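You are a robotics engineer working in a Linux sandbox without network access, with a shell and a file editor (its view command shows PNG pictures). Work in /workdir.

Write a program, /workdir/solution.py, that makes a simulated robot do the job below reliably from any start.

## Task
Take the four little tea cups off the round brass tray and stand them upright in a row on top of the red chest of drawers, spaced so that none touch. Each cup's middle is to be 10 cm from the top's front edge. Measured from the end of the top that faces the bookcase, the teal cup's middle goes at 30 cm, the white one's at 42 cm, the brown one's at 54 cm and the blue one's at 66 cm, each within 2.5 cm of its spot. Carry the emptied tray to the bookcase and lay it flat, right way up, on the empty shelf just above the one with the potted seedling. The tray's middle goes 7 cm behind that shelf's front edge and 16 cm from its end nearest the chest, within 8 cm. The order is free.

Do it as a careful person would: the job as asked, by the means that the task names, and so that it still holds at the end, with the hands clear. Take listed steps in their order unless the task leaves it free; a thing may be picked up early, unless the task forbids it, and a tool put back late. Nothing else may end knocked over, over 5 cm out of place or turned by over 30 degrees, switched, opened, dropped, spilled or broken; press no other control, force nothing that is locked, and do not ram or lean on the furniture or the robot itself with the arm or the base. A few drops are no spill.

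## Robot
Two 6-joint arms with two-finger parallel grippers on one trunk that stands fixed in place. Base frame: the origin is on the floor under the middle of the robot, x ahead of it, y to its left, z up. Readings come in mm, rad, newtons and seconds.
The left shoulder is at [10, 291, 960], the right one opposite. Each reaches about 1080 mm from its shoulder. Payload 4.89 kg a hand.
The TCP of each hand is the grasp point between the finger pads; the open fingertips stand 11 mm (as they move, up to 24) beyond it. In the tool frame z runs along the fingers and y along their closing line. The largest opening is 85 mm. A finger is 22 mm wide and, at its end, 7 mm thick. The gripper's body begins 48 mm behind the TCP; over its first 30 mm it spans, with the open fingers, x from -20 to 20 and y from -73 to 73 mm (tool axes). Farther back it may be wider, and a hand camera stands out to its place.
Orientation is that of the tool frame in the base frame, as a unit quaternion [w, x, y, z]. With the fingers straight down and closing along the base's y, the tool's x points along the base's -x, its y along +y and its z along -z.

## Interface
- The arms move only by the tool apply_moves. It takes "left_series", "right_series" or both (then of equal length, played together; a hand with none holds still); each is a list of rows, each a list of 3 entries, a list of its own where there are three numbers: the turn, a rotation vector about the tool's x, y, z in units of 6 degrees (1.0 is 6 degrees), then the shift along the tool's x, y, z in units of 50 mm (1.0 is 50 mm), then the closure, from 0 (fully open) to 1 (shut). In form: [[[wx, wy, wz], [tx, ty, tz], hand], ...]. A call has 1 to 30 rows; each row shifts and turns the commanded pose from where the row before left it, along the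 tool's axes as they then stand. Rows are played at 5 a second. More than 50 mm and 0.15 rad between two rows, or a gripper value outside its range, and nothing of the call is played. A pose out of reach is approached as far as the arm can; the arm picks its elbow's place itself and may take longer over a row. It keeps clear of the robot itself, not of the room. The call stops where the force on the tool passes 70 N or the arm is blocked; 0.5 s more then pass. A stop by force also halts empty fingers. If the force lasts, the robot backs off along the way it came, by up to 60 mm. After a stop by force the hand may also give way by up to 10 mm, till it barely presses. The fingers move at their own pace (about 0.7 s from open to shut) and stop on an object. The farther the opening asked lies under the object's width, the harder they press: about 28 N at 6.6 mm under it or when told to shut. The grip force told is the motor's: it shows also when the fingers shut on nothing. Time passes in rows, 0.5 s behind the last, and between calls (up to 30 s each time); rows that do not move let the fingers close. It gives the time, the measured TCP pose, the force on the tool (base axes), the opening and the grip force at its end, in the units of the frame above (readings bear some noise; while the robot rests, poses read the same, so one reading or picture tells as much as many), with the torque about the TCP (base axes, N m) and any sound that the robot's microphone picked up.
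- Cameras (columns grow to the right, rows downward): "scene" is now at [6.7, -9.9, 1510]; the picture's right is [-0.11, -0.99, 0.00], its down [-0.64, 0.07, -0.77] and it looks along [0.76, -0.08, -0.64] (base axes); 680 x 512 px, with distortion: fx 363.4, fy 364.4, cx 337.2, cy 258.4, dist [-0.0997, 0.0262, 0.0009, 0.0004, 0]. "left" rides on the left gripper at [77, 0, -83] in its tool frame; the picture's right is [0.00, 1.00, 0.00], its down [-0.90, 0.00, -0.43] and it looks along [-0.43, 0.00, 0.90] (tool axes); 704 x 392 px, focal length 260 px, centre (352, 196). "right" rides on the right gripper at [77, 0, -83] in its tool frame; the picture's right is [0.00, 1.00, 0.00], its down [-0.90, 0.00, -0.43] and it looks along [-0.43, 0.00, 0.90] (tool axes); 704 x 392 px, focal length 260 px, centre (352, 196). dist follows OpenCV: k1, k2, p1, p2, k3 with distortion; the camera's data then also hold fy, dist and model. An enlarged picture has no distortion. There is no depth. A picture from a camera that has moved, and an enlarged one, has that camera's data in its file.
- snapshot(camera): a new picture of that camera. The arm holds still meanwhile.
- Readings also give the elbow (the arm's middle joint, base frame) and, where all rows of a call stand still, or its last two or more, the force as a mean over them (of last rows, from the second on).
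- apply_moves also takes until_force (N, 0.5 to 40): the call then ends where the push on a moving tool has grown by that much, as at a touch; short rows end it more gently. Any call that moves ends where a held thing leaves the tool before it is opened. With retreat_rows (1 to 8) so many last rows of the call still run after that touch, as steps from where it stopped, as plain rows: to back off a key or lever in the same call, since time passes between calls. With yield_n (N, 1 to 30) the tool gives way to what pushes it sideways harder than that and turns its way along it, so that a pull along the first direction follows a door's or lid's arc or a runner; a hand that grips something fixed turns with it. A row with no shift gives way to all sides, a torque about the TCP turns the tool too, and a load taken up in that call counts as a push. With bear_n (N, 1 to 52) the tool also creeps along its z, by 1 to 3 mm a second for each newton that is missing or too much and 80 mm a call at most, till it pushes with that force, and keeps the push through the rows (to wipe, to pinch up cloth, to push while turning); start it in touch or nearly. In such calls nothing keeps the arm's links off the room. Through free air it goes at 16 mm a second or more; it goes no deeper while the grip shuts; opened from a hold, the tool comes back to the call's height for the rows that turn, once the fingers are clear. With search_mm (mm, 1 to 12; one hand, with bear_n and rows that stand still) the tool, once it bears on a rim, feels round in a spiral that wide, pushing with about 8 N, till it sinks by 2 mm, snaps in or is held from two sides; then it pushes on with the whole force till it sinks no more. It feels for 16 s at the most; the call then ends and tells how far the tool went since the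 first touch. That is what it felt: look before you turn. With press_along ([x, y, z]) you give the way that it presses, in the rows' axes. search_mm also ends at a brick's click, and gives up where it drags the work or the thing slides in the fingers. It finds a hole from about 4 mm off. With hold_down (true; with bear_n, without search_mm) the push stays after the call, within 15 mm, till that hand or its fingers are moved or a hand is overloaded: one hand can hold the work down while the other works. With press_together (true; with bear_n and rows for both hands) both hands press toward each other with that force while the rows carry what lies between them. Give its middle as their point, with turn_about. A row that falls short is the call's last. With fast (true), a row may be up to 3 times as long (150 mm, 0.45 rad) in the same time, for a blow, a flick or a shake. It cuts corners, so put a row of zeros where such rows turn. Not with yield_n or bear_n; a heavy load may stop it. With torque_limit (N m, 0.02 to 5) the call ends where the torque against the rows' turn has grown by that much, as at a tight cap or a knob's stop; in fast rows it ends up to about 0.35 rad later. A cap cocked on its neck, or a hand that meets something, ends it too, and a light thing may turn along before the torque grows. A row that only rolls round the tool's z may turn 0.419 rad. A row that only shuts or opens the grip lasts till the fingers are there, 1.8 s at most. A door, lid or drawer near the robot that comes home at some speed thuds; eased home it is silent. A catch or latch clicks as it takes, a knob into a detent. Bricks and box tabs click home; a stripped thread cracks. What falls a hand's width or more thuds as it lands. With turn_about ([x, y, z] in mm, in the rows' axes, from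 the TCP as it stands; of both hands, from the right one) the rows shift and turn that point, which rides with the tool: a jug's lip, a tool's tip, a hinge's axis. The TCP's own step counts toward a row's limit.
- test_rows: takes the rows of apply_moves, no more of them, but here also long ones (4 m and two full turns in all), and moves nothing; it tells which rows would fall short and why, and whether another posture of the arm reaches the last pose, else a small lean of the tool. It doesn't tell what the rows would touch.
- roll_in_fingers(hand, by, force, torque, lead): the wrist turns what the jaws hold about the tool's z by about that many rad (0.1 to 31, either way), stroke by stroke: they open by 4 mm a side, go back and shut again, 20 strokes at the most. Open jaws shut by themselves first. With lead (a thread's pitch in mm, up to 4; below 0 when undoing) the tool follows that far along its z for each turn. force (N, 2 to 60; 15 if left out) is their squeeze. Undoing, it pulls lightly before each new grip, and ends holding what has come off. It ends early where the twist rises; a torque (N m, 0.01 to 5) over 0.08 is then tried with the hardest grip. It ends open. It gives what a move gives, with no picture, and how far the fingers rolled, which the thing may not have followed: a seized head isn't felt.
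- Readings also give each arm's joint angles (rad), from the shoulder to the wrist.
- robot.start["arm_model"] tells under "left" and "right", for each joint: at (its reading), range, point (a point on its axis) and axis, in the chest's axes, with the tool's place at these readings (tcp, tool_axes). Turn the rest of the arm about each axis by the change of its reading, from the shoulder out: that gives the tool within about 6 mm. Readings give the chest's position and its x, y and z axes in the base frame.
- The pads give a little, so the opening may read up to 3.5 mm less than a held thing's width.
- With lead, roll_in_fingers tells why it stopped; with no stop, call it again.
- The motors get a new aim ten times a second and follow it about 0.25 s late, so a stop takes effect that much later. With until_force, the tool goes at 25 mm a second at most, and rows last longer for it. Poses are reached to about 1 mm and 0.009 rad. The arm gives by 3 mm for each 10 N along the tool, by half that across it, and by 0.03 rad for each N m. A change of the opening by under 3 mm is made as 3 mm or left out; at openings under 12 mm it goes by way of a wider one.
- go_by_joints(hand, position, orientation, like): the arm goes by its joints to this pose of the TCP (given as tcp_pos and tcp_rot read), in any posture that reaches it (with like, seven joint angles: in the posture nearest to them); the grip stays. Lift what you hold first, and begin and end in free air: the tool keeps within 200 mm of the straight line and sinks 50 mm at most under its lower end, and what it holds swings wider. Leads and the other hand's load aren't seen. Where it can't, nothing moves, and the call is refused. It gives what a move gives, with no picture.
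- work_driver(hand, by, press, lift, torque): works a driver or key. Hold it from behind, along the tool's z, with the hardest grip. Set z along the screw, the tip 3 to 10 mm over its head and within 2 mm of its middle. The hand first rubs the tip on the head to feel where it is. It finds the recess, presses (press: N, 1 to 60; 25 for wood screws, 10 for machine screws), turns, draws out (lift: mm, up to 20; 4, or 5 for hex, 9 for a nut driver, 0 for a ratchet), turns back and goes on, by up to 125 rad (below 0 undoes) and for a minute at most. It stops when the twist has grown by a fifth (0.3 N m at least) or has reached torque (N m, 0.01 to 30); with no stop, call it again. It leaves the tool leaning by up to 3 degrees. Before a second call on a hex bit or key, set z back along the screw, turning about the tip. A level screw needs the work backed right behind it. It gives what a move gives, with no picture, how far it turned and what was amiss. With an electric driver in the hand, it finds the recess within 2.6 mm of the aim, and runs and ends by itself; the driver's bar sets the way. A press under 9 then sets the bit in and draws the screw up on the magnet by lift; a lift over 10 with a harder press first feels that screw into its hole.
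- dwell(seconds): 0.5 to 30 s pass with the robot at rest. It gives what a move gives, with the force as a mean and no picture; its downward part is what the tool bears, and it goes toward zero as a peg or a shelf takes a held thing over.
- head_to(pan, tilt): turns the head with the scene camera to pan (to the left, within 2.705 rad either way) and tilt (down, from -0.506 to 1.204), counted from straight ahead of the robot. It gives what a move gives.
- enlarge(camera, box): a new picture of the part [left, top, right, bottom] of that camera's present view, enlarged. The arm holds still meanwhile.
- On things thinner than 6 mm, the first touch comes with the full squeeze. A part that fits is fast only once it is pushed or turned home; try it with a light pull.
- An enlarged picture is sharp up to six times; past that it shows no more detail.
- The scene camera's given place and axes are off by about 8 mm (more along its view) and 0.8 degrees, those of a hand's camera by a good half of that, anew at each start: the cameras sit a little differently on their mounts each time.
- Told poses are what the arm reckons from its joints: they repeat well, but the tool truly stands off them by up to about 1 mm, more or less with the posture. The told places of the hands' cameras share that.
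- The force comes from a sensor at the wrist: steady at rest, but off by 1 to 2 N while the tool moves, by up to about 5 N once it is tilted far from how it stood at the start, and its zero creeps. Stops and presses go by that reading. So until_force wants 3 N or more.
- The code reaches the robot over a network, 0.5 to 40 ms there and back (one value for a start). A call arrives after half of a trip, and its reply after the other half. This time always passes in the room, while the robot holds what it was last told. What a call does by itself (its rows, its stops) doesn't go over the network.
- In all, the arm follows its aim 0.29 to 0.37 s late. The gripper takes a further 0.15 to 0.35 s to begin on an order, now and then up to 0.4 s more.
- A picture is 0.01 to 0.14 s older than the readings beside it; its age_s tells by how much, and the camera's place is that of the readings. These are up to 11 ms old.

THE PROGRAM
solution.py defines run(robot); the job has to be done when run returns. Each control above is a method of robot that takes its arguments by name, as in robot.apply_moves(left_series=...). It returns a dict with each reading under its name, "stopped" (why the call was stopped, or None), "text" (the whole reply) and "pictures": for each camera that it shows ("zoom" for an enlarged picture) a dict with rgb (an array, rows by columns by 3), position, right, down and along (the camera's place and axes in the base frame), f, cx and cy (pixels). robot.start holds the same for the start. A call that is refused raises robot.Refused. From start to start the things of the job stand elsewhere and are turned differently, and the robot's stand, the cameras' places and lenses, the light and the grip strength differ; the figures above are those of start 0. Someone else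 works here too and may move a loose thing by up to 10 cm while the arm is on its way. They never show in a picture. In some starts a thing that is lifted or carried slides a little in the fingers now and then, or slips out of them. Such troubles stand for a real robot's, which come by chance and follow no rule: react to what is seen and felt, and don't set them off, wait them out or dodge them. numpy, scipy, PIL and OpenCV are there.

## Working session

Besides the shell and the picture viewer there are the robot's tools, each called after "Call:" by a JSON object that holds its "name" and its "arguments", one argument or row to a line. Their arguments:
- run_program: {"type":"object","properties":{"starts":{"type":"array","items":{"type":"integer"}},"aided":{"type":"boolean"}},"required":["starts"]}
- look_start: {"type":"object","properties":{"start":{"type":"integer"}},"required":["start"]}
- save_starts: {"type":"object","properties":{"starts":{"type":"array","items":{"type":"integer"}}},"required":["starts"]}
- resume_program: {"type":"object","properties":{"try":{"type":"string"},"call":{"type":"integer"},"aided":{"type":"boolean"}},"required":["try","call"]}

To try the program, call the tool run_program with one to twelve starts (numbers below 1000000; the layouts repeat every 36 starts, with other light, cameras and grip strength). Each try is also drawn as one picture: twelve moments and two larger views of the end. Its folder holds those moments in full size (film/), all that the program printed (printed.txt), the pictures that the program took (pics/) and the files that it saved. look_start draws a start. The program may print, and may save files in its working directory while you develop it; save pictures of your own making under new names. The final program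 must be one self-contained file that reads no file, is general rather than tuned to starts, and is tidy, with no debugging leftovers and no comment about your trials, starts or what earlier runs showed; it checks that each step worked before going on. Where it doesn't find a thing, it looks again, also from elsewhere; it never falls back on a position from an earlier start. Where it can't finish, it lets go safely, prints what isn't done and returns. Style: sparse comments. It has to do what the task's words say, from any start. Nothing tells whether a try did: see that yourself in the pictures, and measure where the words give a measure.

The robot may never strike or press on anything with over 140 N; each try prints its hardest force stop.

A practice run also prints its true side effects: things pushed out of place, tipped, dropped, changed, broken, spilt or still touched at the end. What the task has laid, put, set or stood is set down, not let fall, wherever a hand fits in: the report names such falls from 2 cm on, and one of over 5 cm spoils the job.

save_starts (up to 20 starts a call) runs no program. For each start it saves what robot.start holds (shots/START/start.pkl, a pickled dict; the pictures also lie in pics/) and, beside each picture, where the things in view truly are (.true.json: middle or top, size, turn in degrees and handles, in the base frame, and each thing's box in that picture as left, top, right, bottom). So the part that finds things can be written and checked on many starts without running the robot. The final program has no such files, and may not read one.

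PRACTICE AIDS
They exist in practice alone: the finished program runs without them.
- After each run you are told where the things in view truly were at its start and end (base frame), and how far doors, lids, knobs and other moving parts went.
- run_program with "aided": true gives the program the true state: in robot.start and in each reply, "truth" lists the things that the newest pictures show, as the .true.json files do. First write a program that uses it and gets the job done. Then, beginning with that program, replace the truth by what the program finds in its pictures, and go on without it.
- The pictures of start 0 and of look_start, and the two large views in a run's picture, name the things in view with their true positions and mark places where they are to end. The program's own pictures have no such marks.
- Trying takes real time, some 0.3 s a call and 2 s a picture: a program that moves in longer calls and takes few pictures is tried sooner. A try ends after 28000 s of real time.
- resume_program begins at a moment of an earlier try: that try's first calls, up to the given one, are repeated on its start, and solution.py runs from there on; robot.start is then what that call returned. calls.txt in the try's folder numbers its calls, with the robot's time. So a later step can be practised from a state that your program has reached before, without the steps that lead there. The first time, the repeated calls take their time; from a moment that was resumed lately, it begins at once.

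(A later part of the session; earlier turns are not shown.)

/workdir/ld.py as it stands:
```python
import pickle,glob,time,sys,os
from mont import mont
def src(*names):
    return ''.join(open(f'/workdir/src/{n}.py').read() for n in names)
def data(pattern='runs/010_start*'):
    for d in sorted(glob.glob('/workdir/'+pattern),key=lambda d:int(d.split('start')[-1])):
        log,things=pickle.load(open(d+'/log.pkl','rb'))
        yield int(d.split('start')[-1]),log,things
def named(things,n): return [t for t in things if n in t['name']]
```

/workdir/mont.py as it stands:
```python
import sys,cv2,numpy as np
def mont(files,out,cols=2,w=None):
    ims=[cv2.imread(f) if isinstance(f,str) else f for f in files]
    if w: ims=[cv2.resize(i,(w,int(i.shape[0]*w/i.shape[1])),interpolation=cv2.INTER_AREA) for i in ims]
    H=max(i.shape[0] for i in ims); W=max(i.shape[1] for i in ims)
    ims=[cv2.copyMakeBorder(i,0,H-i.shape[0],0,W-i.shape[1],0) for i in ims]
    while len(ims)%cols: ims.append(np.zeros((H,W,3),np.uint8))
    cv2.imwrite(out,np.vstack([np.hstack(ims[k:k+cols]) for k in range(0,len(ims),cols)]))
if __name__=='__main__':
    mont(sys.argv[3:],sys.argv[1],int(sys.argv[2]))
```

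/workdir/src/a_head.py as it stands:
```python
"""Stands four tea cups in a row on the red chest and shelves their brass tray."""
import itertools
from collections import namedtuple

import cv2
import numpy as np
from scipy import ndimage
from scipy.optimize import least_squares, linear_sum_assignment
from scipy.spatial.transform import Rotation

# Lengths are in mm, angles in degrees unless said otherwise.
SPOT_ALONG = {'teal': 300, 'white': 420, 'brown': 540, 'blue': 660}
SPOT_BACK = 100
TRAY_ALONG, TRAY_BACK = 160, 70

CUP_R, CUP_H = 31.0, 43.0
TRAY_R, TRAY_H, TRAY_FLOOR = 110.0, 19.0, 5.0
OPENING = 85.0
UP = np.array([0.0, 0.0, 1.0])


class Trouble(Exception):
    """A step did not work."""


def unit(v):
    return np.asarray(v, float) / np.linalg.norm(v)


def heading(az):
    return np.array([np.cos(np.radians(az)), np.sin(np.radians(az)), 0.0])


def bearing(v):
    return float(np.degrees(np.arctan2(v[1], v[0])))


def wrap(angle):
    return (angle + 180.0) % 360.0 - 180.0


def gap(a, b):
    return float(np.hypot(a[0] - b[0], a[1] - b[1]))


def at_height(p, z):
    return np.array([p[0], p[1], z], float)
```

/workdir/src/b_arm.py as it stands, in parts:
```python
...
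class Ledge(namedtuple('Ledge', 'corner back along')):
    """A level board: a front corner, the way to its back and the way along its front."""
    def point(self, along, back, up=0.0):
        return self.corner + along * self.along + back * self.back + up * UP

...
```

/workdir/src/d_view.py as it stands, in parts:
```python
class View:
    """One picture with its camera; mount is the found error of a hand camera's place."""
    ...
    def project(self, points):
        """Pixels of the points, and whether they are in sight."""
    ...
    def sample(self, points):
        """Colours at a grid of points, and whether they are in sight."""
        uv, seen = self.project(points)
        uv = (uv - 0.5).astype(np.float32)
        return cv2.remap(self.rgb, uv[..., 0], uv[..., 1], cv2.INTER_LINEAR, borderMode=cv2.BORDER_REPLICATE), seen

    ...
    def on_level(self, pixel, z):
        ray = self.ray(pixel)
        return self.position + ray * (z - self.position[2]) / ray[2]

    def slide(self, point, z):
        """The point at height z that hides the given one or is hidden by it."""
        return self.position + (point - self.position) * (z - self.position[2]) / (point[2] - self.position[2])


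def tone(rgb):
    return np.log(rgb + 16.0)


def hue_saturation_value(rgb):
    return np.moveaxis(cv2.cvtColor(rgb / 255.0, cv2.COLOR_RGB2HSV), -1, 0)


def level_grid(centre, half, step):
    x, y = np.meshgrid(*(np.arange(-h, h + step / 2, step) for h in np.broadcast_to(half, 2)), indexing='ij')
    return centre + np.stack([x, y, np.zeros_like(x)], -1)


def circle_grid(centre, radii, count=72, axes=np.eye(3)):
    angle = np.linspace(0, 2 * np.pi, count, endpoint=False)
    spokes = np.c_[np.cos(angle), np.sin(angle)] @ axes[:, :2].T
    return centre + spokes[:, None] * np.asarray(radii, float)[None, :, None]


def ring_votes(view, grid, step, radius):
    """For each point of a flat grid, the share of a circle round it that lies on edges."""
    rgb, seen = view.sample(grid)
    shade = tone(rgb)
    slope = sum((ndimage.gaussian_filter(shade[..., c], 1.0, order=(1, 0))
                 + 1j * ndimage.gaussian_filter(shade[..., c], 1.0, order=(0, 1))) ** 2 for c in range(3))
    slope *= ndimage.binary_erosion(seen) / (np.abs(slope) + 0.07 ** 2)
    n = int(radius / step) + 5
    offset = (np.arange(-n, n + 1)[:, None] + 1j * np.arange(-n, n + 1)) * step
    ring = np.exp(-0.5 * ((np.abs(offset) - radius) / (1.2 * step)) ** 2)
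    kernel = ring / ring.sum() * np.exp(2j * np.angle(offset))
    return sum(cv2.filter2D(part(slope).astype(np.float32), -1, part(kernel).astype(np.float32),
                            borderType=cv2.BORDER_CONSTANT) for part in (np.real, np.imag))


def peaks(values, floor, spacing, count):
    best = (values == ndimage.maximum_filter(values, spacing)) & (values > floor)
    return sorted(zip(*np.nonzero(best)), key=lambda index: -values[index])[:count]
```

```bash
cd /workdir && cat tab.py | head -30; python3 - <<'EOF'
import json,numpy as np,collections
d=json.load(open(f'/workdir/shots/0/pics/000_scene.true.json'))
print({k:(v if k!='things' else len(v)) for k,v in d.items()})
from ld import *
for s,log,things in data():
    print(s,{t['name'] for _,_,th in log for t in th}); break
EOF
ls runs/010_start0; grep -ril "pot\b" runs/010_start0 runs/008_start1 2>/dev/null | head
```

```text
import json,pickle,numpy as np
for s in range(38):
    th={}
    cups=[]
    for c in ['scene','left','right']:
        for t in json.load(open(f'shots/{s}/pics/000_{c}.true.json'))['things']:
            if t['name']=='tea cup':
                if t['centre'] not in [k['centre'] for k in cups]: cups.append(t)
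            else: th[t['name']]=t
    d=pickle.load(open(f'shots/{s}/start.pkl','rb'))
    ch=th.pop('apothecary chest top'); tr=th.pop('offering tray'); 
    print(s,'chest',ch['top'],ch['size'],ch['yaw'],'tray',tr['centre'],tr['size'],tr['yaw'],[(k,v.get('top',v.get('centre')),v['size'],v['yaw']) for k,v in th.items()])
    print('    cups',[(np.round(np.array(c['centre'])-tr['centre']).astype(int).tolist()) for c in cups],{tuple(c['size']) for c in cups}, d['left_tcp_pos'],d['right_tcp_pos'],d['head pan, tilt'])
{'time_s': 0.0, 'things': 7}
0 {'bookcase fourth shelf', 'brass water pot', 'offering tray', 'tea cup', 'book', 'apothecary chest odds drawer', 'apothecary chest tickets drawer', 'apothecary chest gifts drawer', 'apothecary chest keys drawer', 'apothecary chest polish drawer', 'apothecary chest top'}
calls.txt
film
film.png
log.pkl
pics
printed.txt
solution.py
runs/010_start0/solution.py
runs/010_start0/log.pkl
runs/008_start1/film/10_118s.png
runs/008_start1/solution.py
runs/008_start1/pics/039_left.png
```

```bash
cd /workdir && python3 - <<'EOF'
from ld import *
import numpy as np
for s,log,things in data():
    th={t['name']:t for _,_,th in log for t in th}
    top=np.array(th['apothecary chest top']['top']); c=top+[-178,-490,0]
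    t=th.get('brass water pot')
    if t:
        p=np.array(t['centre'])-c; print(s,round(np.hypot(p[1]-660,p[0]-100)),int(p[1]),int(p[0]),t['size'],t.get('foot_top_z'))
EOF
cat runs/010_start0/printed.txt | head -30
```

```text
0 272 900 227 [120.0, 117.0, 122.0] [950.0, 1072.0]
5 256 859 261 [120.0, 117.0, 122.0] [950.0, 1072.0]
6 246 846 261 [120.0, 117.0, 122.0] [950.0, 1072.0]
9 247 900 159 [120.0, 117.0, 122.0] [950.0, 1072.0]
10 214 801 261 [120.0, 117.0, 122.0] [950.0, 1072.0]
12 240 900 103 [120.0, 117.0, 122.0] [950.0, 1072.0]
14 241 900 82 [120.0, 117.0, 122.0] [950.0, 1072.0]
16 203 784 261 [120.0, 117.0, 122.0] [950.0, 1072.0]
```

```bash
cd /workdir && cat > t5.py <<'EOF'
from t2 import *
ims=[]
for s,log,things in data():
    p=[p for t,p,_ in log if t=='scene'][0]
    rgb=p['rgb'][...,:3].astype(np.float32)
    rgb=cv2.GaussianBlur(rgb,(0,0),1.0)
    h,sa,v=hue_saturation_value(rgb)
    h=(h+30)%360-30
    o=cv2.applyColorMap(np.clip((h+10)*255/80,0,255).astype(np.uint8),cv2.COLORMAP_TURBO)
    o[sa<0.3]=0
    if s in (0,5,9,12,16,22): ims.append(o[60:400])
mont(ims,'pics/m.png',2)
EOF
python3 t5.py
```

```text
(no output)
```

View /workdir/pics/m.png

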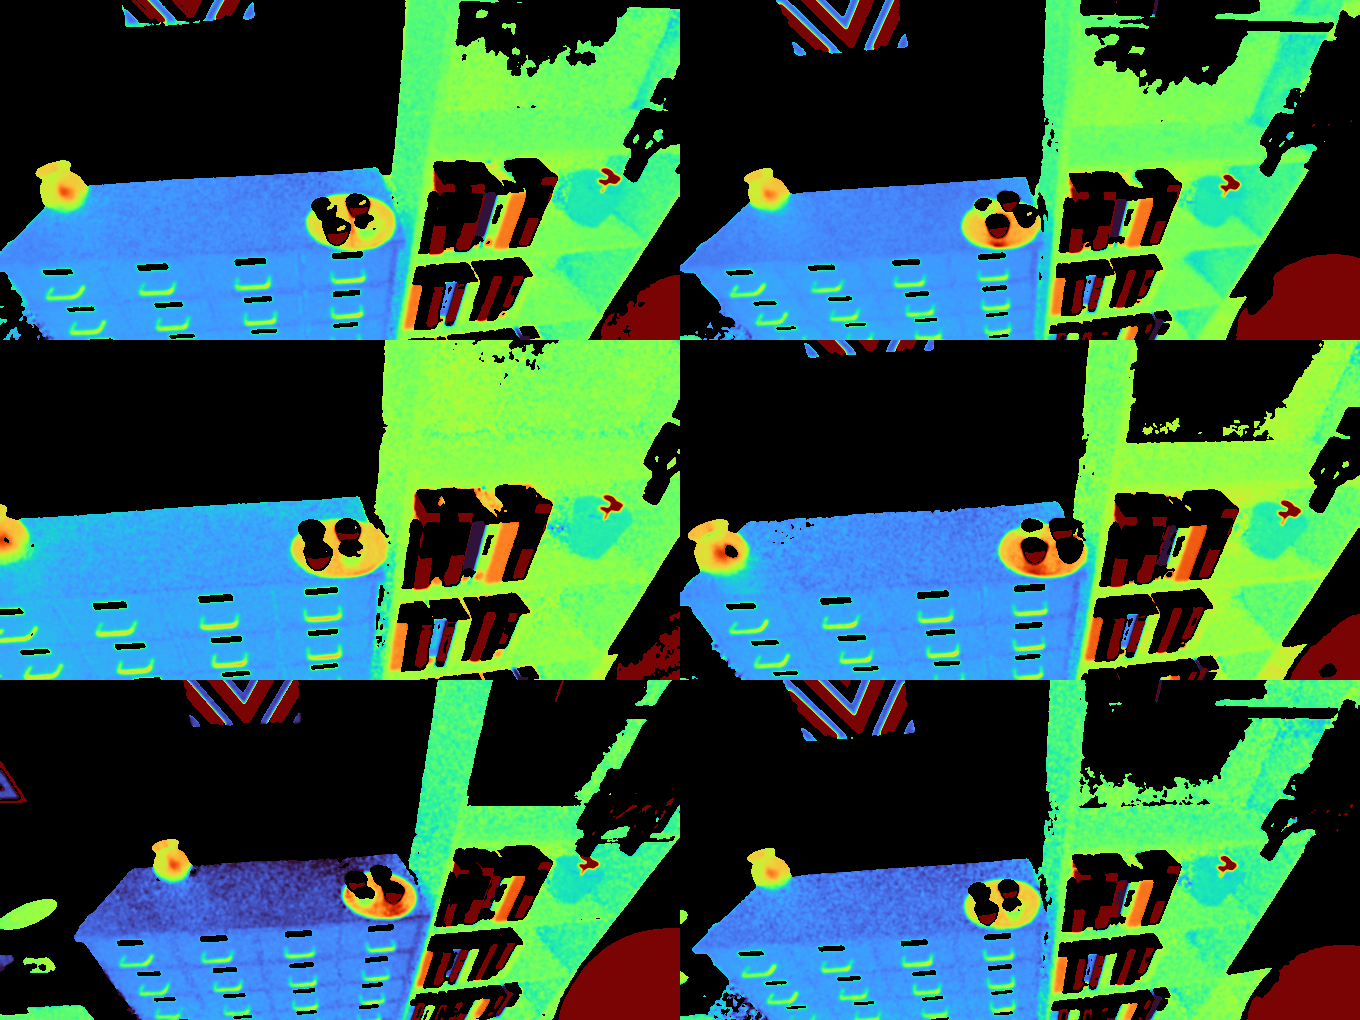

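```bash
cd /workdir && python3 - <<'EOF'
s=open('src/d_view.py').read()
i=s.index('def tone(rgb)')
s=s[:i]+'''def tone(rgb):
    return np.log(rgb + 16.0)


def hue_and_saturation(rgb):
    hsv = cv2.cvtColor(rgb.astype(np.float32) / 255, cv2.COLOR_RGB2HSV)
    return wrap(hsv[..., 0]), hsv[..., 1]


def balanced(view):
    """The channel gains that make the pale parts of the picture grey."""
    saturation = hue_and_saturation(view.rgb)[1]
    pale = np.median(view.rgb[saturation <= np.percentile(saturation, 20)], axis=0) + 1
    return pale.mean() / pale


def flat_grid(origin, first, us, second, vs):
    return origin + np.asarray(us)[:, None, None] * first + np.asarray(vs)[None, :, None] * second


def level_grid(centre, half, step):
    offsets = np.arange(-half, half + step / 2, step)
    return flat_grid(centre, heading(0), offsets, heading(90), offsets)


def circle_grid(centre, radii, count=72):
    spokes = np.array([heading(az) for az in np.arange(count) * 360 / count])
    return centre + spokes[:, None] * np.asarray(radii, float)[None, :, None]


def edge_field(view, grid, faint=0.07):
    """Edges on a grid as complex numbers: up to 1 in size, at twice the angle of their normal."""
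    rgb, seen = view.sample(grid)
    shade, seen = tone(rgb), ndimage.binary_erosion(seen)
    slope = sum((ndimage.gaussian_filter(shade[..., c], 1.0, order=(1, 0))
                 + 1j * ndimage.gaussian_filter(shade[..., c], 1.0, order=(0, 1))) ** 2 for c in range(3))
    return slope * seen / (np.abs(slope) + faint ** 2), seen


def ring_votes(field, radius):
    """For each cell, the share of a circle round it that lies on edges; the radius is in cells."""
    cells = np.arange(-int(radius) - 5, int(radius) + 6)
    offset = cells[:, None] + 1j * cells
    ring = np.exp(-0.5 * ((np.abs(offset) - radius) / 1.2) ** 2)
    kernel = ring / ring.sum() * np.exp(2j * np.angle(offset))
    return sum(cv2.filter2D(part(field).astype(np.float32), -1, part(kernel).astype(np.float32),
                            borderType=cv2.BORDER_CONSTANT) for part in (np.real, np.imag))


def peaks(values, floor, spacing):
    """Indices of the local maxima, highest first."""
    best = (values == ndimage.maximum_filter(values, spacing)) & (values > floor)
    return sorted(zip(*np.nonzero(best)), key=lambda index: -values[index])
'''
open('src/d_view.py','w').write(s)
EOF
cat > src/e_find.py <<'EOF'


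def fit_ring(view, centre, edges, reach):
    """Shifts and widens level circles till they lie on edges; gives their middle and scale."""
    step = reach / 16
    offsets = np.arange(-48, 49) * step
    blur = max(0.3, 0.7 * np.linalg.norm(centre - view.position) / view.focal[0])
    response = 0
    for radius in edges:
        rgb, seen = view.sample(circle_grid(centre, radius + offsets))
        slope = np.linalg.norm(ndimage.gaussian_filter1d(tone(rgb), blur / step, axis=1, order=1), axis=-1)
        response = response + seen * slope / (slope + 0.25 * step)
    spokes = circle_grid(np.zeros(3), [1.0])[:, 0, :2]
    trials = np.array(list(itertools.product(range(-16, 17), range(-16, 17), range(-8, 9))))
    index = np.rint(trials[:, :2] @ spokes.T + trials[:, 2:]).astype(int) + len(offsets) // 2
    score = response[np.arange(len(spokes)), index].sum(1)
    x, y, wider = step * np.average(trials, 0, np.maximum(score - 0.98 * score.max(), 0) + 1e-12)
    return centre + [x, y, 0], 1 + wider / np.mean(edges)


def find_rims(view, centre, half, scales=(1.0,)):
    """The middles of the cup rims that lie about level with the given point."""
    grid = level_grid(centre, half, 1.0)
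    field = edge_field(view, grid)[0]
    votes = [ring_votes(field, np.mean(RIM_EDGES) * scale) for scale in scales]
    best = np.max(votes, axis=0)
    return [fit_ring(view, grid[index], np.multiply(RIM_EDGES, scales[np.argmax([v[index] for v in votes])]), 3.0)[0]
            for index in peaks(best, 0.5, 55)[:4]]


def find_tray(view, near, half=130.0):
    """The middle of the tray's underside, if it lies level with the given point and near it."""
    grid = level_grid(near + TRAY_RIM * UP, half + TRAY_R + 10, 2.0)
    found = peaks(ring_votes(edge_field(view, grid)[0], TRAY_R / 2.0), 0.25, 30)
    return fit_ring(view, grid[found[0]], [TRAY_R], 5.0)[0] - TRAY_RIM * UP if found else None


def spot_tray(view):
    """Searches a whole picture for a brass disc; how large it looks tells how far off it is."""
    grid = level_grid(view.on_level(view.middle, view.position[2] - 500), 750, 3.0)
    hue, saturation = hue_and_saturation(view.sample(grid)[0] * balanced(view))
    brass = ((hue > 33) & (hue < 65) & (saturation > 0.45)).astype(float)
    field, best, tray = edge_field(view, grid)[0], 0.1, None
    for radius in np.geomspace(65, 170, 40):
        votes = ring_votes(field, radius / 3) * np.minimum(2.5 * ndimage.uniform_filter(brass, int(radius / 2)), 1)
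        if votes.max() > best:
            best, middle = votes.max(), grid[np.unravel_index(votes.argmax(), votes.shape)]
            tray = view.position + (middle - view.position) * TRAY_R / radius - TRAY_RIM * UP
    return tray


def wall_colour(view, rim):
    """The colour of a cup's near wall against that of its cream inside, as log ratios."""
    toward = bearing(view.position - rim)
    spokes = np.array([heading(toward + turn) for turn in range(-50, 51, 5)])[:, None]
    depths = np.arange(2.0, 7.0)[:, None] * UP
    wall, inside = (np.median(tone(view.sample(rim + radius * spokes - depths)[0]), axis=(0, 1))
                    for radius in (CUP_R - 1, 5.0))
    return wall - inside
EOF
python3 - <<'EOF'
s=open('/workdir/src/a_head.py').read()
s=s.replace("CUP_R, CUP_H = 31.0, 43.0\nTRAY_R, TRAY_H, TRAY_FLOOR = 110.0, 19.0, 5.0","CUP_R, CUP_H, RIM_EDGES = 31.0, 43.0, (28.3, 30.7)\nTRAY_R, TRAY_RIM, TRAY_FLOOR = 110.0, 18.0, 5.0")
open('/workdir/src/a_head.py','w').write(s)
EOF
cat > t6.py <<'EOF'
from t2 import *
Ms=pickle.load(open('mounts.pkl','rb'))
np.set_printoptions(precision=2)
for s,log,things in data():
    tray=at_height(named(things,'tray')[0]['centre'],950)
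    cups=np.array([at_height(t['centre'],t['foot_top_z'][1]) for t in named(things,'tea cup')])
    v=View([p for t,p,_ in log if t=='scene'][0],None,Ms[s]['scene'])
    t0=time.time(); r=spot_tray(v); t1=time.time()
    errs=[]
    for tag,p,_ in log:
        if tag.startswith('cal') or tag=='zoom':
            w=View(p,85 if tag!='zoom' else None,Ms[s]['scene' if tag=='zoom' else tag[4:]])
            q=find_tray(w,tray+[20,-30,0]); errs.append(None if q is None else round(gap(q,tray),1))
            if tag=='zoom': col=[wall_colour(w,c) for c in cups]
    print(s,np.round(r-tray),'%.1f'%(t1-t0),errs,balanced(v))
    print('    ',*[np.r_[c[0]-c[1],c[2]-c[1],c.mean()] for c in col])
EOF
python3 t6.py
```

```text
0 [-12.   2.  10.] 0.9 [1.3, 1.1, 1.1, 2.6, 2.1, 4.1, 3.6, 4.7, 3.6] [1.01 0.99 1.  ]
     [-0.5   0.75  0.1 ] [ 0.24 -0.08 -0.18] [-0.12  0.23  0.58] [-0.79  0.27 -0.15]
5 [-9. -2.  5.] 0.9 [2.5, 0.6, 1.5, 0.9, 0.9, 0.9, 0.9, 1.3, 1.6] [1.02 0.99 0.99]
     [-0.41  0.72  0.15] [ 0.22 -0.08 -0.37] [-0.11  0.24  0.81] [-0.9   0.28  0.13]
6 [ 141.   13. -110.] 0.9 [1.6, 0.6, 0.8, 1.4, 0.1, 0.5, 0.4, 0.4, 0.7] [1.04 0.98 0.98]
     [-0.42  0.78 -0.14] [ 0.22 -0.14 -0.31] [-0.08  0.24  0.8 ] [-0.83  0.26 -0.19]
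9 [-14.   0.   7.] 1.0 [3.3, 0.9, 1.3, 1.9, 0.4, 1.3, 1.3, 0.8, 1.5] [0.99 0.97 1.04]
     [-0.4   0.68 -0.29] [ 0.27 -0.16 -0.45] [-0.03  0.17  0.34] [-0.66  0.21 -0.02]
10 [-1.  4.  0.] 0.9 [1.4, 2.3, 1.3, 1.4, 2.0, 2.3, 2.5, 0.3, 1.0] [1.01 0.99 0.99]
     [-0.43  0.77  0.06] [ 0.22 -0.13 -0.24] [-0.09  0.23  0.94] [-0.82  0.25 -0.04]
12 [ 243.    2. -221.] 0.9 [2.6, 1.9, 1.1, 2.3, 0.9, 1.0, 1.0, 1.2, 0.2] [1.04 0.98 0.98]
     [-0.37  0.7   0.12] [ 0.24 -0.15 -0.25] [-0.09  0.24  0.73] [-0.86  0.27  0.01]
13 [ 3. -0. -1.] 0.9 [0.6, 1.2, 1.0, 1.6, 1.6, 1.7, 2.2, 1.7, 1.4] [1.   0.98 1.01]
     [-0.48  0.76  0.27] [ 0.23 -0.09 -0.25] [-0.1   0.22  0.81] [-0.75  0.23  0.04]
14 [ 99. -84. -98.] 0.9 [4.0, 1.9, 2.7, 1.1, 1.6, 1.3, 3.4, 1.8, 1.9] [1.03 0.99 0.99]
     [-0.47  0.7  -0.04] [ 0.24 -0.08  0.06] [-0.11  0.15  0.87] [-0.9   0.26  0.17]
16 [ 1. -2. -3.] 0.9 [2.6, 1.7, 2.6, 1.1, 1.0, 1.4, 1.0, 0.6, 1.4] [1.01 1.   0.98]
     [-0.38  0.7  -0.19] [ 0.24 -0.11 -0.  ] [-0.12  0.23  0.85] [-0.91  0.27  0.15]
22 [-13.  -2.   8.] 0.9 [2.0, 0.6, 0.5, 3.3, 1.7, 1.2, 1.4, 0.6, 1.7] [1.02 1.   0.98]
     [-0.46  0.73  0.14] [ 0.22 -0.05 -0.02] [-0.12  0.23  0.74] [-0.8   0.26  0.07]
```

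```bash
cd /workdir && python3 - <<'EOF'
s=open('src/e_find.py').read()
i=s.index('def find_rims'); j=s.index('def find_tray')
s=s[:i]+'''def find_rims(view, centre, half, spread=1.0):
    """The middles of the cup rims about level with a point; their size in the picture gives their distance."""
    grid = level_grid(centre, half, 1.0)
    field = edge_field(view, grid)[0]
    scales = np.geomspace(1 / spread, spread, 1 + 2 * int(np.log(spread) / 0.025))
    votes = np.array([ring_votes(field, np.mean(RIM_EDGES) * scale) for scale in scales])
    rims = []
    for i, j in peaks(votes.max(0), 0.5, 55)[:4]:
        rough = scales[votes[:, i, j].argmax()]
        rim, scale = fit_ring(view, grid[i, j], np.multiply(RIM_EDGES, rough), 3.0)
        rims.append(view.position + (rim - view.position) / (rough * scale))
    return rims


'''+s[j:]
i=s.index('def spot_tray'); j=s.index('def wall_colour')
s=s[:i]+'''def brass_patches(view):
    """The middle pixels of the brass-coloured patches, largest first."""
    hue, saturation = hue_and_saturation(cv2.GaussianBlur(view.rgb, (0, 0), 1.0) * balanced(view))
    brass = ndimage.binary_opening((hue > 35) & (hue < 62) & (saturation > 0.5), iterations=1)
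    stats = cv2.connectedComponentsWithStats(ndimage.binary_closing(brass, iterations=4).astype(np.uint8))[2][1:]
    return [(x + w / 2, y + h / 2) for x, y, w, h, area in sorted(stats, key=lambda s: -s[4]) if area > 150]


'''+s[j:]
s+='''

def find_seedling(view):
    """The ray to green leaves that rise from a broad terracotta patch."""
    rgb = cv2.GaussianBlur(view.rgb, (0, 0), 0.8) * balanced(view)
    hue, saturation = hue_and_saturation(rgb)
    clay = (hue > 10) & (hue < 23) & (saturation > 0.45)
    clay = cv2.morphologyEx(clay.astype(np.uint8), cv2.MORPH_OPEN, np.ones((13, 13), np.uint8))
    leaves = (hue > 70) & (hue < 150) & (saturation > 0.3)
    wood = (hue > 0) & (hue < 50) & (saturation > 0.2)
    score = (ndimage.gaussian_filter(leaves * 1.0, 3) * ndimage.uniform_filter(wood * 1.0, 35) ** 2
             * np.roll(ndimage.gaussian_filter(clay * 1.0, 8), -22, axis=0))
    row, column = np.unravel_index(score.argmax(), score.shape)
    return (view.ray((column, row)) if score.max() > 0.02 else None), score


def line_strength(views, origin, across, offsets, way, span, skip=None):
    """For parallel lines in a plane, how clearly the pictures agree on an edge along each."""
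    grid = flat_grid(origin, across, offsets, way, np.arange(*span, offsets[1] - offsets[0]))
    total = count = 0
    for view in views:
        field, seen = edge_field(view, grid, 0.03)
        if skip:
            seen &= ~skip(view, grid)
        total, count = total + field * seen, count + seen
    return total / (count + 0.5), count / (count + 0.5)
'''
open('src/e_find.py','w').write(s)
EOF
cat > t6.py <<'EOF'
from t2 import *
Ms=pickle.load(open('mounts.pkl','rb'))
np.set_printoptions(precision=2)
for s,log,things in data():
    tray=at_height(named(things,'tray')[0]['centre'],950)
    cups=np.array([at_height(t['centre'],t['foot_top_z'][1]) for t in named(things,'tea cup')])
    v=View([p for t,p,_ in log if t=='scene'][0],None,Ms[s]['scene'])
    z=View([p for t,p,_ in log if t=='zoom'][0],None,Ms[s]['scene'])
    b=brass_patches(v); t0=time.time()
    r=find_rims(z,v.on_level(b[0] if np.linalg.norm(b[0]-v.project(tray)[0])<20 else b[1],v.position[2]-450),190,1.5)
    ray,score=find_seedling(v)
    pk=peaks(score,0,41)[:2]
    print(s,np.round(b-v.project(tray)[0]).tolist(),[round(q[2]) for q in r],'%.1f'%(time.time()-t0),[(tuple(map(int,k)),round(score[k],3)) for k in pk])
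import pickle
print('start pictures')
for n in range(36):
    st=pickle.load(open(f'shots/{n}/start.pkl','rb')); v=View(st['pictures']['scene'])
    import json
    tray=at_height([t for c in ('scene','left','right') for t in json.load(open(f'shots/{n}/pics/000_{c}.true.json'))['things'] if 'tray' in t['name']][0]['centre'],960)
    b=np.array(brass_patches(v)).reshape(-1,2)
    print(n,np.round(np.linalg.norm(b-v.project(tray)[0],axis=1)).astype(int).tolist(),end='; ')
EOF
python3 t6.py
```

```text
0 [[-290.0, -43.0], [17.0, -1.0], [157.0, -3.0], [61.0, 83.0], [-8.0, -15.0], [139.0, 133.0], [-34.0, 3.0]] [991, 991, 992, 1001] 0.6 [((238, 611), np.float64(0.504)), ((245, 557), np.float64(0.001))]
5 [[1.0, 1.0], [-235.0, -39.0], [137.0, -1.0], [56.0, 72.0], [128.0, 112.0]] [1000, 1001, 1002, 1011] 0.6 [((244, 552), np.float64(0.533)), ((255, 501), np.float64(0.001))]
6 [[-230.0, -38.0], [126.0, 3.0], [-16.0, -1.0], [44.0, 77.0], [110.0, 122.0]] [] 0.5 [((230, 572), np.float64(0.446)), ((244, 520), np.float64(0.0))]
9 [[15.0, -2.0], [160.0, 3.0], [58.0, 97.0], [-324.0, -20.0], [146.0, 150.0], [-40.0, -1.0]] [999, 1000, 1000, 1008] 0.6 [((225, 614), np.float64(0.464)), ((245, 549), np.float64(0.0))]
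10 [[-282.0, -52.0], [-24.0, -2.0], [164.0, 3.0], [56.0, 94.0], [20.0, 14.0], [0.0, -18.0], [135.0, 144.0]] [999, 998, 999, 1015] 0.6 [((244, 650), np.float64(0.407)), ((257, 592), np.float64(0.002))]
12 [[1.0, -2.0], [147.0, 2.0], [-320.0, -4.0], [51.0, 86.0], [-340.0, -23.0], [127.0, 136.0]] [997, 997, 998, 1014] 0.6 [((230, 612), np.float64(0.512)), ((231, 560), np.float64(0.003))]
13 [[-287.0, -35.0], [131.0, 5.0], [40.0, 84.0], [-21.0, 4.0], [23.0, -6.0], [105.0, 129.0]] [] 0.5 [((235, 607), np.float64(0.195)), ((236, 567), np.float64(0.016))]
14 [[-334.0, 5.0], [1.0, 1.0], [139.0, 4.0], [40.0, 91.0], [110.0, 139.0]] [1002, 1001, 1012, 1002] 0.6 [((228, 635), np.float64(0.189)), ((239, 590), np.float64(0.004))]
16 [[1.0, -1.0], [-208.0, -39.0], [130.0, 3.0], [45.0, 73.0], [102.0, 112.0]] [998, 997, 998, 1012] 0.6 [((244, 590), np.float64(0.315))]
22 [[11.0, -1.0], [-234.0, -40.0], [136.0, -1.0], [57.0, 70.0]] [1002, 1001, 1002, 1013] 0.5 [((244, 549), np.float64(0.467)), ((259, 499), np.float64(0.0))]
start pictures
0 [12, 297, 154, 108, 193, 39]; 1 [223, 134, 20, 85, 26]; 2 [136, 181, 7, 23, 86, 162]; 3 [7, 347, 163, 106, 197, 45]; 4 [18, 195, 143, 90, 167, 27, 11]; 5 [4, 146, 96, 222, 183]; 6 [230, 128, 16, 94, 173]; 7 [171, 260, 12, 130, 30]; 8 [13, 261, 147, 96, 32, 176]; 9 [8, 333, 159, 111, 209, 47]; 10 [172, 283, 31, 116, 25, 13, 212]; 11 [322, 10, 151, 90, 38, 166]; 12 [1, 149, 320, 107, 200, 340]; 13 [288, 132, 93, 27, 19, 167]; 14 [323, 5, 151, 106, 195, 334]; 15 [140, 19, 92]; 16 [1, 210, 137, 87]; 17 [268, 7, 121, 85, 161]; 18 [11, 291, 157, 101, 187, 36]; 19 [221, 138, 11, 21, 88]; 20 [7, 271, 157, 109, 201]; 21 [6, 258, 146, 93, 174]; 22 [151, 17, 216, 96, 9, 175]; 23 [10, 275, 141, 100, 178]; 24 [26, 197, 268, 119, 225, 30, 15]; 25 [7, 161, 256, 35, 102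, 196]; 26 [257, 11, 131, 93]; 27 [6, 156, 203, 106, 194]; 28 [171, 23, 15, 115, 204, 219]; 29 [128, 252, 20, 9, 83, 149]; 30 [13, 158, 243, 111, 34, 210]; 31 [6, 296, 165, 110, 198]; 32 [309, 137, 2, 36, 94, 176]; 33 [123, 4, 88, 25, 213, 162]; 34 [151, 236, 27, 24, 107, 191]; 35 [237, 129, 3, 24, 86]; 
```

```bash
cd /workdir && python3 - <<'EOF'
s=open('src/e_find.py').read()
i=s.index('def line_strength')
s=s[:i]+'''def line_strength(views, origin, across, offsets, way, span, tray=None):
    """For parallel lines in a plane, how well the pictures agree that an edge runs along each."""
    grid = flat_grid(origin, across, offsets, way, np.linspace(*span, 80))
    total = count = 0
    for view in views:
        rgb, seen = view.sample(grid)
        if tray is not None:
            for height, radius in ((0, TRAY_R - 15), (TRAY_RIM, TRAY_R + 8), (CUP_H + TRAY_FLOOR, TRAY_R - 10)):
                seen &= np.linalg.norm((view.slide(grid, tray[2] + height) - tray)[..., :2], axis=-1) > radius
        slope = np.clip(ndimage.gaussian_filter1d(tone(rgb), 1.0, axis=0, order=1), -0.12, 0.12)
        share = seen.mean(1)
        contrast = np.linalg.norm((slope * seen[..., None]).mean(1), axis=1) / (share + 0.01)
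        weight = np.minimum(share / 0.25, 1)
        total, count = total + weight * contrast / (contrast + 0.03), count + weight
    return total / (count + 0.3)


def first_edge(strength, offsets, what):
    found = peaks(strength, max(0.65 * strength.max(), 0.2), 7)
    if not found:
        raise Trouble(f'{what} was not found')
    return offsets[min(found)[0]]


def find_chest(views, tray, turns):
    """The top that the tray lies on, from its corner by the bookcase, and its depth."""
    offsets = np.arange(0, 260, 2.0)
    fronts = [line_strength(views, tray, -heading(az), offsets, heading(az + 90), (-60, 650), tray) for az in turns]
    best = int(np.argmax([front.max() for front in fronts]))
    back, along = heading(turns[best]), heading(turns[best] + 90)
    edge = tray - back * first_edge(fronts[best], offsets, "the chest's front")
    offsets = np.arange(200, 600, 2.0)
    depth = first_edge(line_strength(views, edge, back, offsets, along, (0, 600), tray), offsets, "the chest's back")
    offsets = np.arange(0, 400, 2.0)
    end = line_strength(views, edge, -along, offsets, back, (10, depth - 10), tray)
    DBG.append((fronts[best], end))
    return Ledge(edge - along * first_edge(end, offsets, "the chest's end"), back, along), depth

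DBG=[]
'''
open('src/e_find.py','w').write(s)
s=open('src/d_view.py').read()
s=s.replace('''    def slide(self, point, z):
        """The point at height z that hides the given one or is hidden by it."""
        return self.position + (point - self.position) * (z - self.position[2]) / (point[2] - self.position[2])''','''    def slide(self, points, z):
        """The points at height z that hide the given ones or are hidden by them."""
        rays = points - self.position
        return self.position + rays * (z - self.position[2]) / rays[..., 2:]''')
open('src/d_view.py','w').write(s)
EOF
cat > t7.py <<'EOF'
from t2 import *
Ms=pickle.load(open('mounts.pkl','rb'))
np.set_printoptions(precision=2)
def mk(tag,p,M):
    cam='scene' if tag in('case','scene','zoom') else 'right' if tag in('cal right','shelf') else 'left'
    return View(p,None if cam=='scene' else 85,M and M[cam])
def top(a): return [(int(k[0])*2,round(float(a[k]),2)) for k in peaks(a,0,7)[:3]]
if __name__=='__main__':
  for s,log,things in data():
    tray=at_height(named(things,'tray')[0]['centre'],950)
    corner=np.array(named(things,'chest top')[0]['top'])+[-178,-490,0]
    vs=[mk(t,p,None) for t,p,_ in log if t in('scene',)]
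    t0=time.time()
    c,d=find_chest(vs,tray,np.arange(-20,20.1,0.5)); t1=time.time()
    print(s,'coarse',c.corner-corner,round(bearing(c.back),2),d,top(DBG[-1][0]),top(DBG[-1][1]))
    vs=[mk(t,p,Ms[s]) for t,p,_ in log if t in('scene','zoom','edge') or t.startswith('cal')]
    c,d=find_chest(vs,tray,bearing(c.back)+np.arange(-2,2.1,0.2))
    print('   fine',c.corner-corner,round(bearing(c.back),2),d,top(DBG[-1][0]),top(DBG[-1][1]),'%.1f %.1f'%(t1-t0,time.time()-t1))
EOF
python3 t7.py
```

```text
0 coarse [-20.  10.   0.] 0.0 334.0 [(214, 0.66), (200, 0.6), (88, 0.6)] [(354, 0.59), (110, 0.55), (276, 0.54)]
   fine [-0.41  2.24  0.  ] -0.2 352.0 [(68, 0.75), (120, 0.47), (192, 0.46)] [(118, 0.73), (160, 0.62), (34, 0.35)] 0.2 0.7
5 coarse [-7.14  5.24  0.  ] 0.5 350.0 [(208, 0.65), (194, 0.61), (88, 0.57)] [(344, 0.58), (354, 0.55), (260, 0.54)]
   fine [-2.18 -1.86  0.  ] -0.1 354.0 [(82, 0.73), (222, 0.47), (202, 0.45)] [(106, 0.73), (150, 0.63), (134, 0.49)] 0.2 0.7
6 coarse [ 2.08 -7.3   0.  ] -0.5 346.0 [(230, 0.65), (214, 0.56), (90, 0.56)] [(354, 0.6), (366, 0.55), (280, 0.51)]
   fine [-3.51  0.45  0.  ] -0.3 348.0 [(86, 0.78), (240, 0.47), (138, 0.44)] [(98, 0.73), (144, 0.63), (112, 0.4)] 0.2 0.7
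9 coarse [ 8.39 42.29  0.  ] 0.5 360.0 [(214, 0.65), (82, 0.61), (200, 0.6)] [(76, 0.6), (336, 0.54), (110, 0.52)]
   fine [-2.15 -0.84  0.  ] -0.1 350.0 [(92, 0.78), (142, 0.44), (122, 0.41)] [(88, 0.73), (136, 0.69), (110, 0.43)] 0.2 0.7
10 coarse [-9.8  14.88  0.  ] -0.5 356.0 [(220, 0.66), (100, 0.63), (206, 0.61)] [(350, 0.59), (358, 0.58), (92, 0.53)]
   fine [-1.55  0.48  0.  ] -0.3 354.0 [(92, 0.74), (120, 0.44), (212, 0.43)] [(106, 0.71), (152, 0.58), (132, 0.39)] 0.2 0.7
12 coarse [-2.3  13.25  0.  ] 0.5 356.0 [(216, 0.66), (86, 0.62), (202, 0.59)] [(352, 0.59), (366, 0.55), (278, 0.51)]
   fine [-1.49  0.44  0.  ] -0.3 352.0 [(84, 0.74), (114, 0.45), (240, 0.44)] [(94, 0.7), (142, 0.56), (364, 0.41)] 0.2 0.8
13 coarse [4.79 3.18 0.  ] 0.5 358.0 [(226, 0.65), (212, 0.57), (94, 0.56)] [(352, 0.58), (366, 0.56), (128, 0.47)]
   fine [-0.48  2.51  0.  ] -0.3 348.0 [(98, 0.78), (208, 0.48), (186, 0.43)] [(92, 0.7), (138, 0.63), (108, 0.41)] 0.2 0.7
14 coarse [10.12 77.5   0.  ] 1.0 354.0 [(226, 0.65), (94, 0.6), (114, 0.58)] [(382, 0.56), (396, 0.54), (102, 0.52)]
   fine [-2.3  -0.66  0.  ] -0.2 348.0 [(98, 0.77), (200, 0.49), (224, 0.47)] [(86, 0.72), (132, 0.61), (106, 0.47)] 0.2 0.7
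16 coarse [ 1. 88.  0.] 0.0 364.0 [(214, 0.65), (200, 0.62), (90, 0.59)] [(128, 0.58), (372, 0.51), (396, 0.46)]
   fine [-5.45  0.34  0.  ] -0.2 352.0 [(96, 0.74), (116, 0.47), (216, 0.44)] [(128, 0.77), (170, 0.58), (44, 0.42)] 0.2 0.7
22 coarse [-18.45  52.09   0.  ] 0.5 350.0 [(220, 0.64), (206, 0.63), (104, 0.59)] [(366, 0.58), (284, 0.55), (124, 0.54)]
   fine [ 0.03 -3.75  0.  ] 0.5 348.0 [(86, 0.74), (200, 0.52), (110, 0.49)] [(118, 0.72), (154, 0.6), (36, 0.37)] 0.2 0.7
```

```bash
cd /workdir && python3 - <<'EOF'
s=open('src/e_find.py').read()
s=s.replace("""    offsets = np.arange(0, 400, 2.0)
    end = line_strength(views, edge, -along, offsets, back, (10, depth - 10), tray)""","""    offsets = np.arange(40, 300, 2.0)
    end = line_strength(views, edge, -along, offsets, back, (20, depth - 20), tray)""")
s+='''

def find_shelf(views, chest, eye, seedling):
    """The first board of the bookcase above the ray to the seedling, from its corner by the chest."""
    heights, backs = np.arange(-300, 600, 2.0), np.arange(-120, 200, 3.0)
    edges = np.array([line_strength(views, chest.point(0, back), UP, heights, chest.along, (-600, -150))
                      for back in backs])
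    under = np.max([np.roll(edges, cells, axis=1) for cells in range(8, 15)], axis=0)
    boards = np.sqrt(edges * under)
    front = chest.point(0, backs[boards.max(1).argmax()])
    floor = (eye + seedling * ((front - eye) @ chest.back) / (seedling @ chest.back) - front)[2]
    boards[:, (heights < floor) | (heights > floor + 330)] = 0
    i, j = np.unravel_index(boards.argmax(), boards.shape)
    edge = chest.point(0, backs[i], heights[j])
    offsets = np.arange(0, 300, 2.0)
    sides = line_strength(views, edge, -chest.along, offsets, UP, (-200, 250))
    panels = np.sqrt(sides * np.max([np.roll(sides, cells) for cells in range(8, 15)], axis=0))
    DBG.append((edges, boards, floor, sides, panels))
    return Ledge(edge - chest.along * offsets[panels.argmax()], chest.back, -chest.along)
'''
open('src/e_find.py','w').write(s)
EOF
cat > t8.py <<'EOF'
from t7 import *
ims=[]
for s,log,things in data():
    tray=at_height(named(things,'tray')[0]['centre'],950)
    corner=np.array(named(things,'chest top')[0]['top'])+[-178,-490,0]
    vs=[mk(t,p,None) for t,p,_ in log if t in('scene','zoom')]
    z=np.median([q[2] for q in find_rims(vs[1],at_height(tray,1050),190,1.5)])-48
    t=find_tray(vs[1],at_height(tray,z))
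    c,d=find_chest(vs,t,np.arange(-20,20.1,0.5))
    print(s,'coarse',(t-tray).round(),(c.corner-corner).round(),round(bearing(c.back),2),d,top(DBG[-1][1]))
    vs=[mk(t,p,Ms[s]) for t,p,_ in log if t in('scene','zoom','edge') or t.startswith('cal')]
    c,d=find_chest(vs,tray,bearing(c.back)+np.arange(-2,2.1,0.2))
    vs=[mk(t,p,Ms[s]) for t,p,_ in log if t in('scene','shelf')]
    t0=time.time()
    sh=find_shelf(vs,c,vs[0].position,find_seedling(vs[0])[0])
    e,b,fl,si,pa=DBG[-1]
    print('    shelf',len(vs),(sh.corner-corner-[71,-70,190]).round(),round(fl),[(int(k[0])*3-120,int(k[1])*2-300,round(float(b[k]),2)) for k in peaks(b,0,9)[:3]],top(si),top(pa),'%.1f'%(time.time()-t0))
    ims.append(cv2.resize(cv2.applyColorMap((e.T[::-1]*300).clip(0,255).astype(np.uint8),cv2.COLORMAP_TURBO),None,fx=3,fy=2)[150:700])
mont(ims,'pics/m.png',5)
EOF
python3 t8.py
```

```text
0 coarse [  4.   5. -20.] [  0.   3. -20.] 0.0 348.0 [(82, 0.62), (122, 0.6), (254, 0.55)]
    shelf 4 [ 9. -0. -2.] 97 [(81, 188, 0.76), (63, 198, 0.67), (117, 188, 0.67)] [(52, 0.66), (72, 0.65), (120, 0.55)] [(72, 0.66), (100, 0.57), (108, 0.56)] 1.6
5 coarse [-8.  8.  4.] [-12.  59.   4.] 0.5 348.0 [(224, 0.67), (114, 0.63), (66, 0.61)]
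    shelf 4 [ 5. -6.  0.] 101 [(78, 190, 0.78), (-54, 284, 0.69), (27, 220, 0.68)] [(74, 0.63), (46, 0.59), (120, 0.54)] [(74, 0.61), (98, 0.54), (144, 0.53)] 1.6
6 coarse [ 0. -5. -1.] [-5. -6. -1.] -0.5 354.0 [(234, 0.65), (60, 0.59), (104, 0.58)]
    shelf 4 [  6. -28.   0.] 93 [(81, 190, 0.76), (117, 192, 0.66), (-3, 318, 0.65)] [(74, 0.68), (120, 0.58), (60, 0.54)] [(98, 0.6), (76, 0.59), (120, 0.55)] 1.6
9 coarse [ 4. 15.  9.] [-1. 14.  9.] 0.5 354.0 [(218, 0.66), (96, 0.63), (48, 0.62)]
    shelf 4 [-1.  1. -2.] 102 [(72, 188, 0.76), (30, 218, 0.68), (-15, 310, 0.66)] [(50, 0.67), (68, 0.64), (118, 0.54)] [(68, 0.65), (86, 0.59), (106, 0.56)] 1.6
10 coarse [-3. 15. -1.] [-8. 16. -1.] -0.5 354.0 [(66, 0.61), (112, 0.58), (248, 0.45)]
    shelf 1 [104. -56. -54.] 109 [(177, 136, 0.65), (162, 144, 0.65), (198, 124, 0.65)] [(104, 0.67), (126, 0.62), (162, 0.47)] [(126, 0.65), (142, 0.48), (154, 0.47)] 0.3
12 coarse [-4.  3.  5.] [-9.  3.  5.] 0.0 352.0 [(234, 0.66), (104, 0.58), (54, 0.57)]
    shelf 4 [ 5. -6.  0.] 95 [(78, 190, 0.78), (114, 190, 0.69), (57, 200, 0.65)] [(76, 0.65), (120, 0.58), (50, 0.57)] [(76, 0.61), (100, 0.58), (120, 0.54)] 1.4
13 coarse [ 5. 12.  3.] [-1.  8.  3.] 0.0 354.0 [(58, 0.61), (100, 0.59), (252, 0.55)]
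    shelf 4 [ 6.  0. -2.] 85 [(78, 188, 0.78), (30, 216, 0.67), (117, 188, 0.66)] [(52, 0.72), (70, 0.68), (122, 0.53)] [(70, 0.7), (98, 0.6), (122, 0.53)] 1.4
14 coarse [-11.  -0.  19.] [-11.  -5.  19.] 1.0 346.0 [(90, 0.57), (254, 0.56), (48, 0.54)]
    shelf 4 [ 7. -7.  0.] 84 [(81, 190, 0.77), (-6, 324, 0.63), (18, 222, 0.63)] [(74, 0.67), (60, 0.58), (118, 0.58)] [(76, 0.62), (96, 0.58), (60, 0.56)] 1.4
16 coarse [-12.  11.  15.] [-15.   9.  15.] 0.0 354.0 [(90, 0.68), (132, 0.54), (254, 0.44)]
    shelf 2 [ 7. -6. -2.] 93 [(84, 188, 0.73), (135, 182, 0.68), (45, 210, 0.67)] [(58, 0.67), (76, 0.56), (106, 0.5)] [(76, 0.62), (104, 0.53), (134, 0.49)] 0.7
22 coarse [-13.  -7.   1.] [-14. -10.   1.] 1.0 350.0 [(238, 0.69), (214, 0.63), (126, 0.59)]
    shelf 4 [ 1. -5.  0.] 106 [(75, 190, 0.77), (33, 218, 0.69), (111, 190, 0.67)] [(74, 0.65), (50, 0.6), (120, 0.57)] [(74, 0.62), (146, 0.56), (98, 0.56)] 1.3
```

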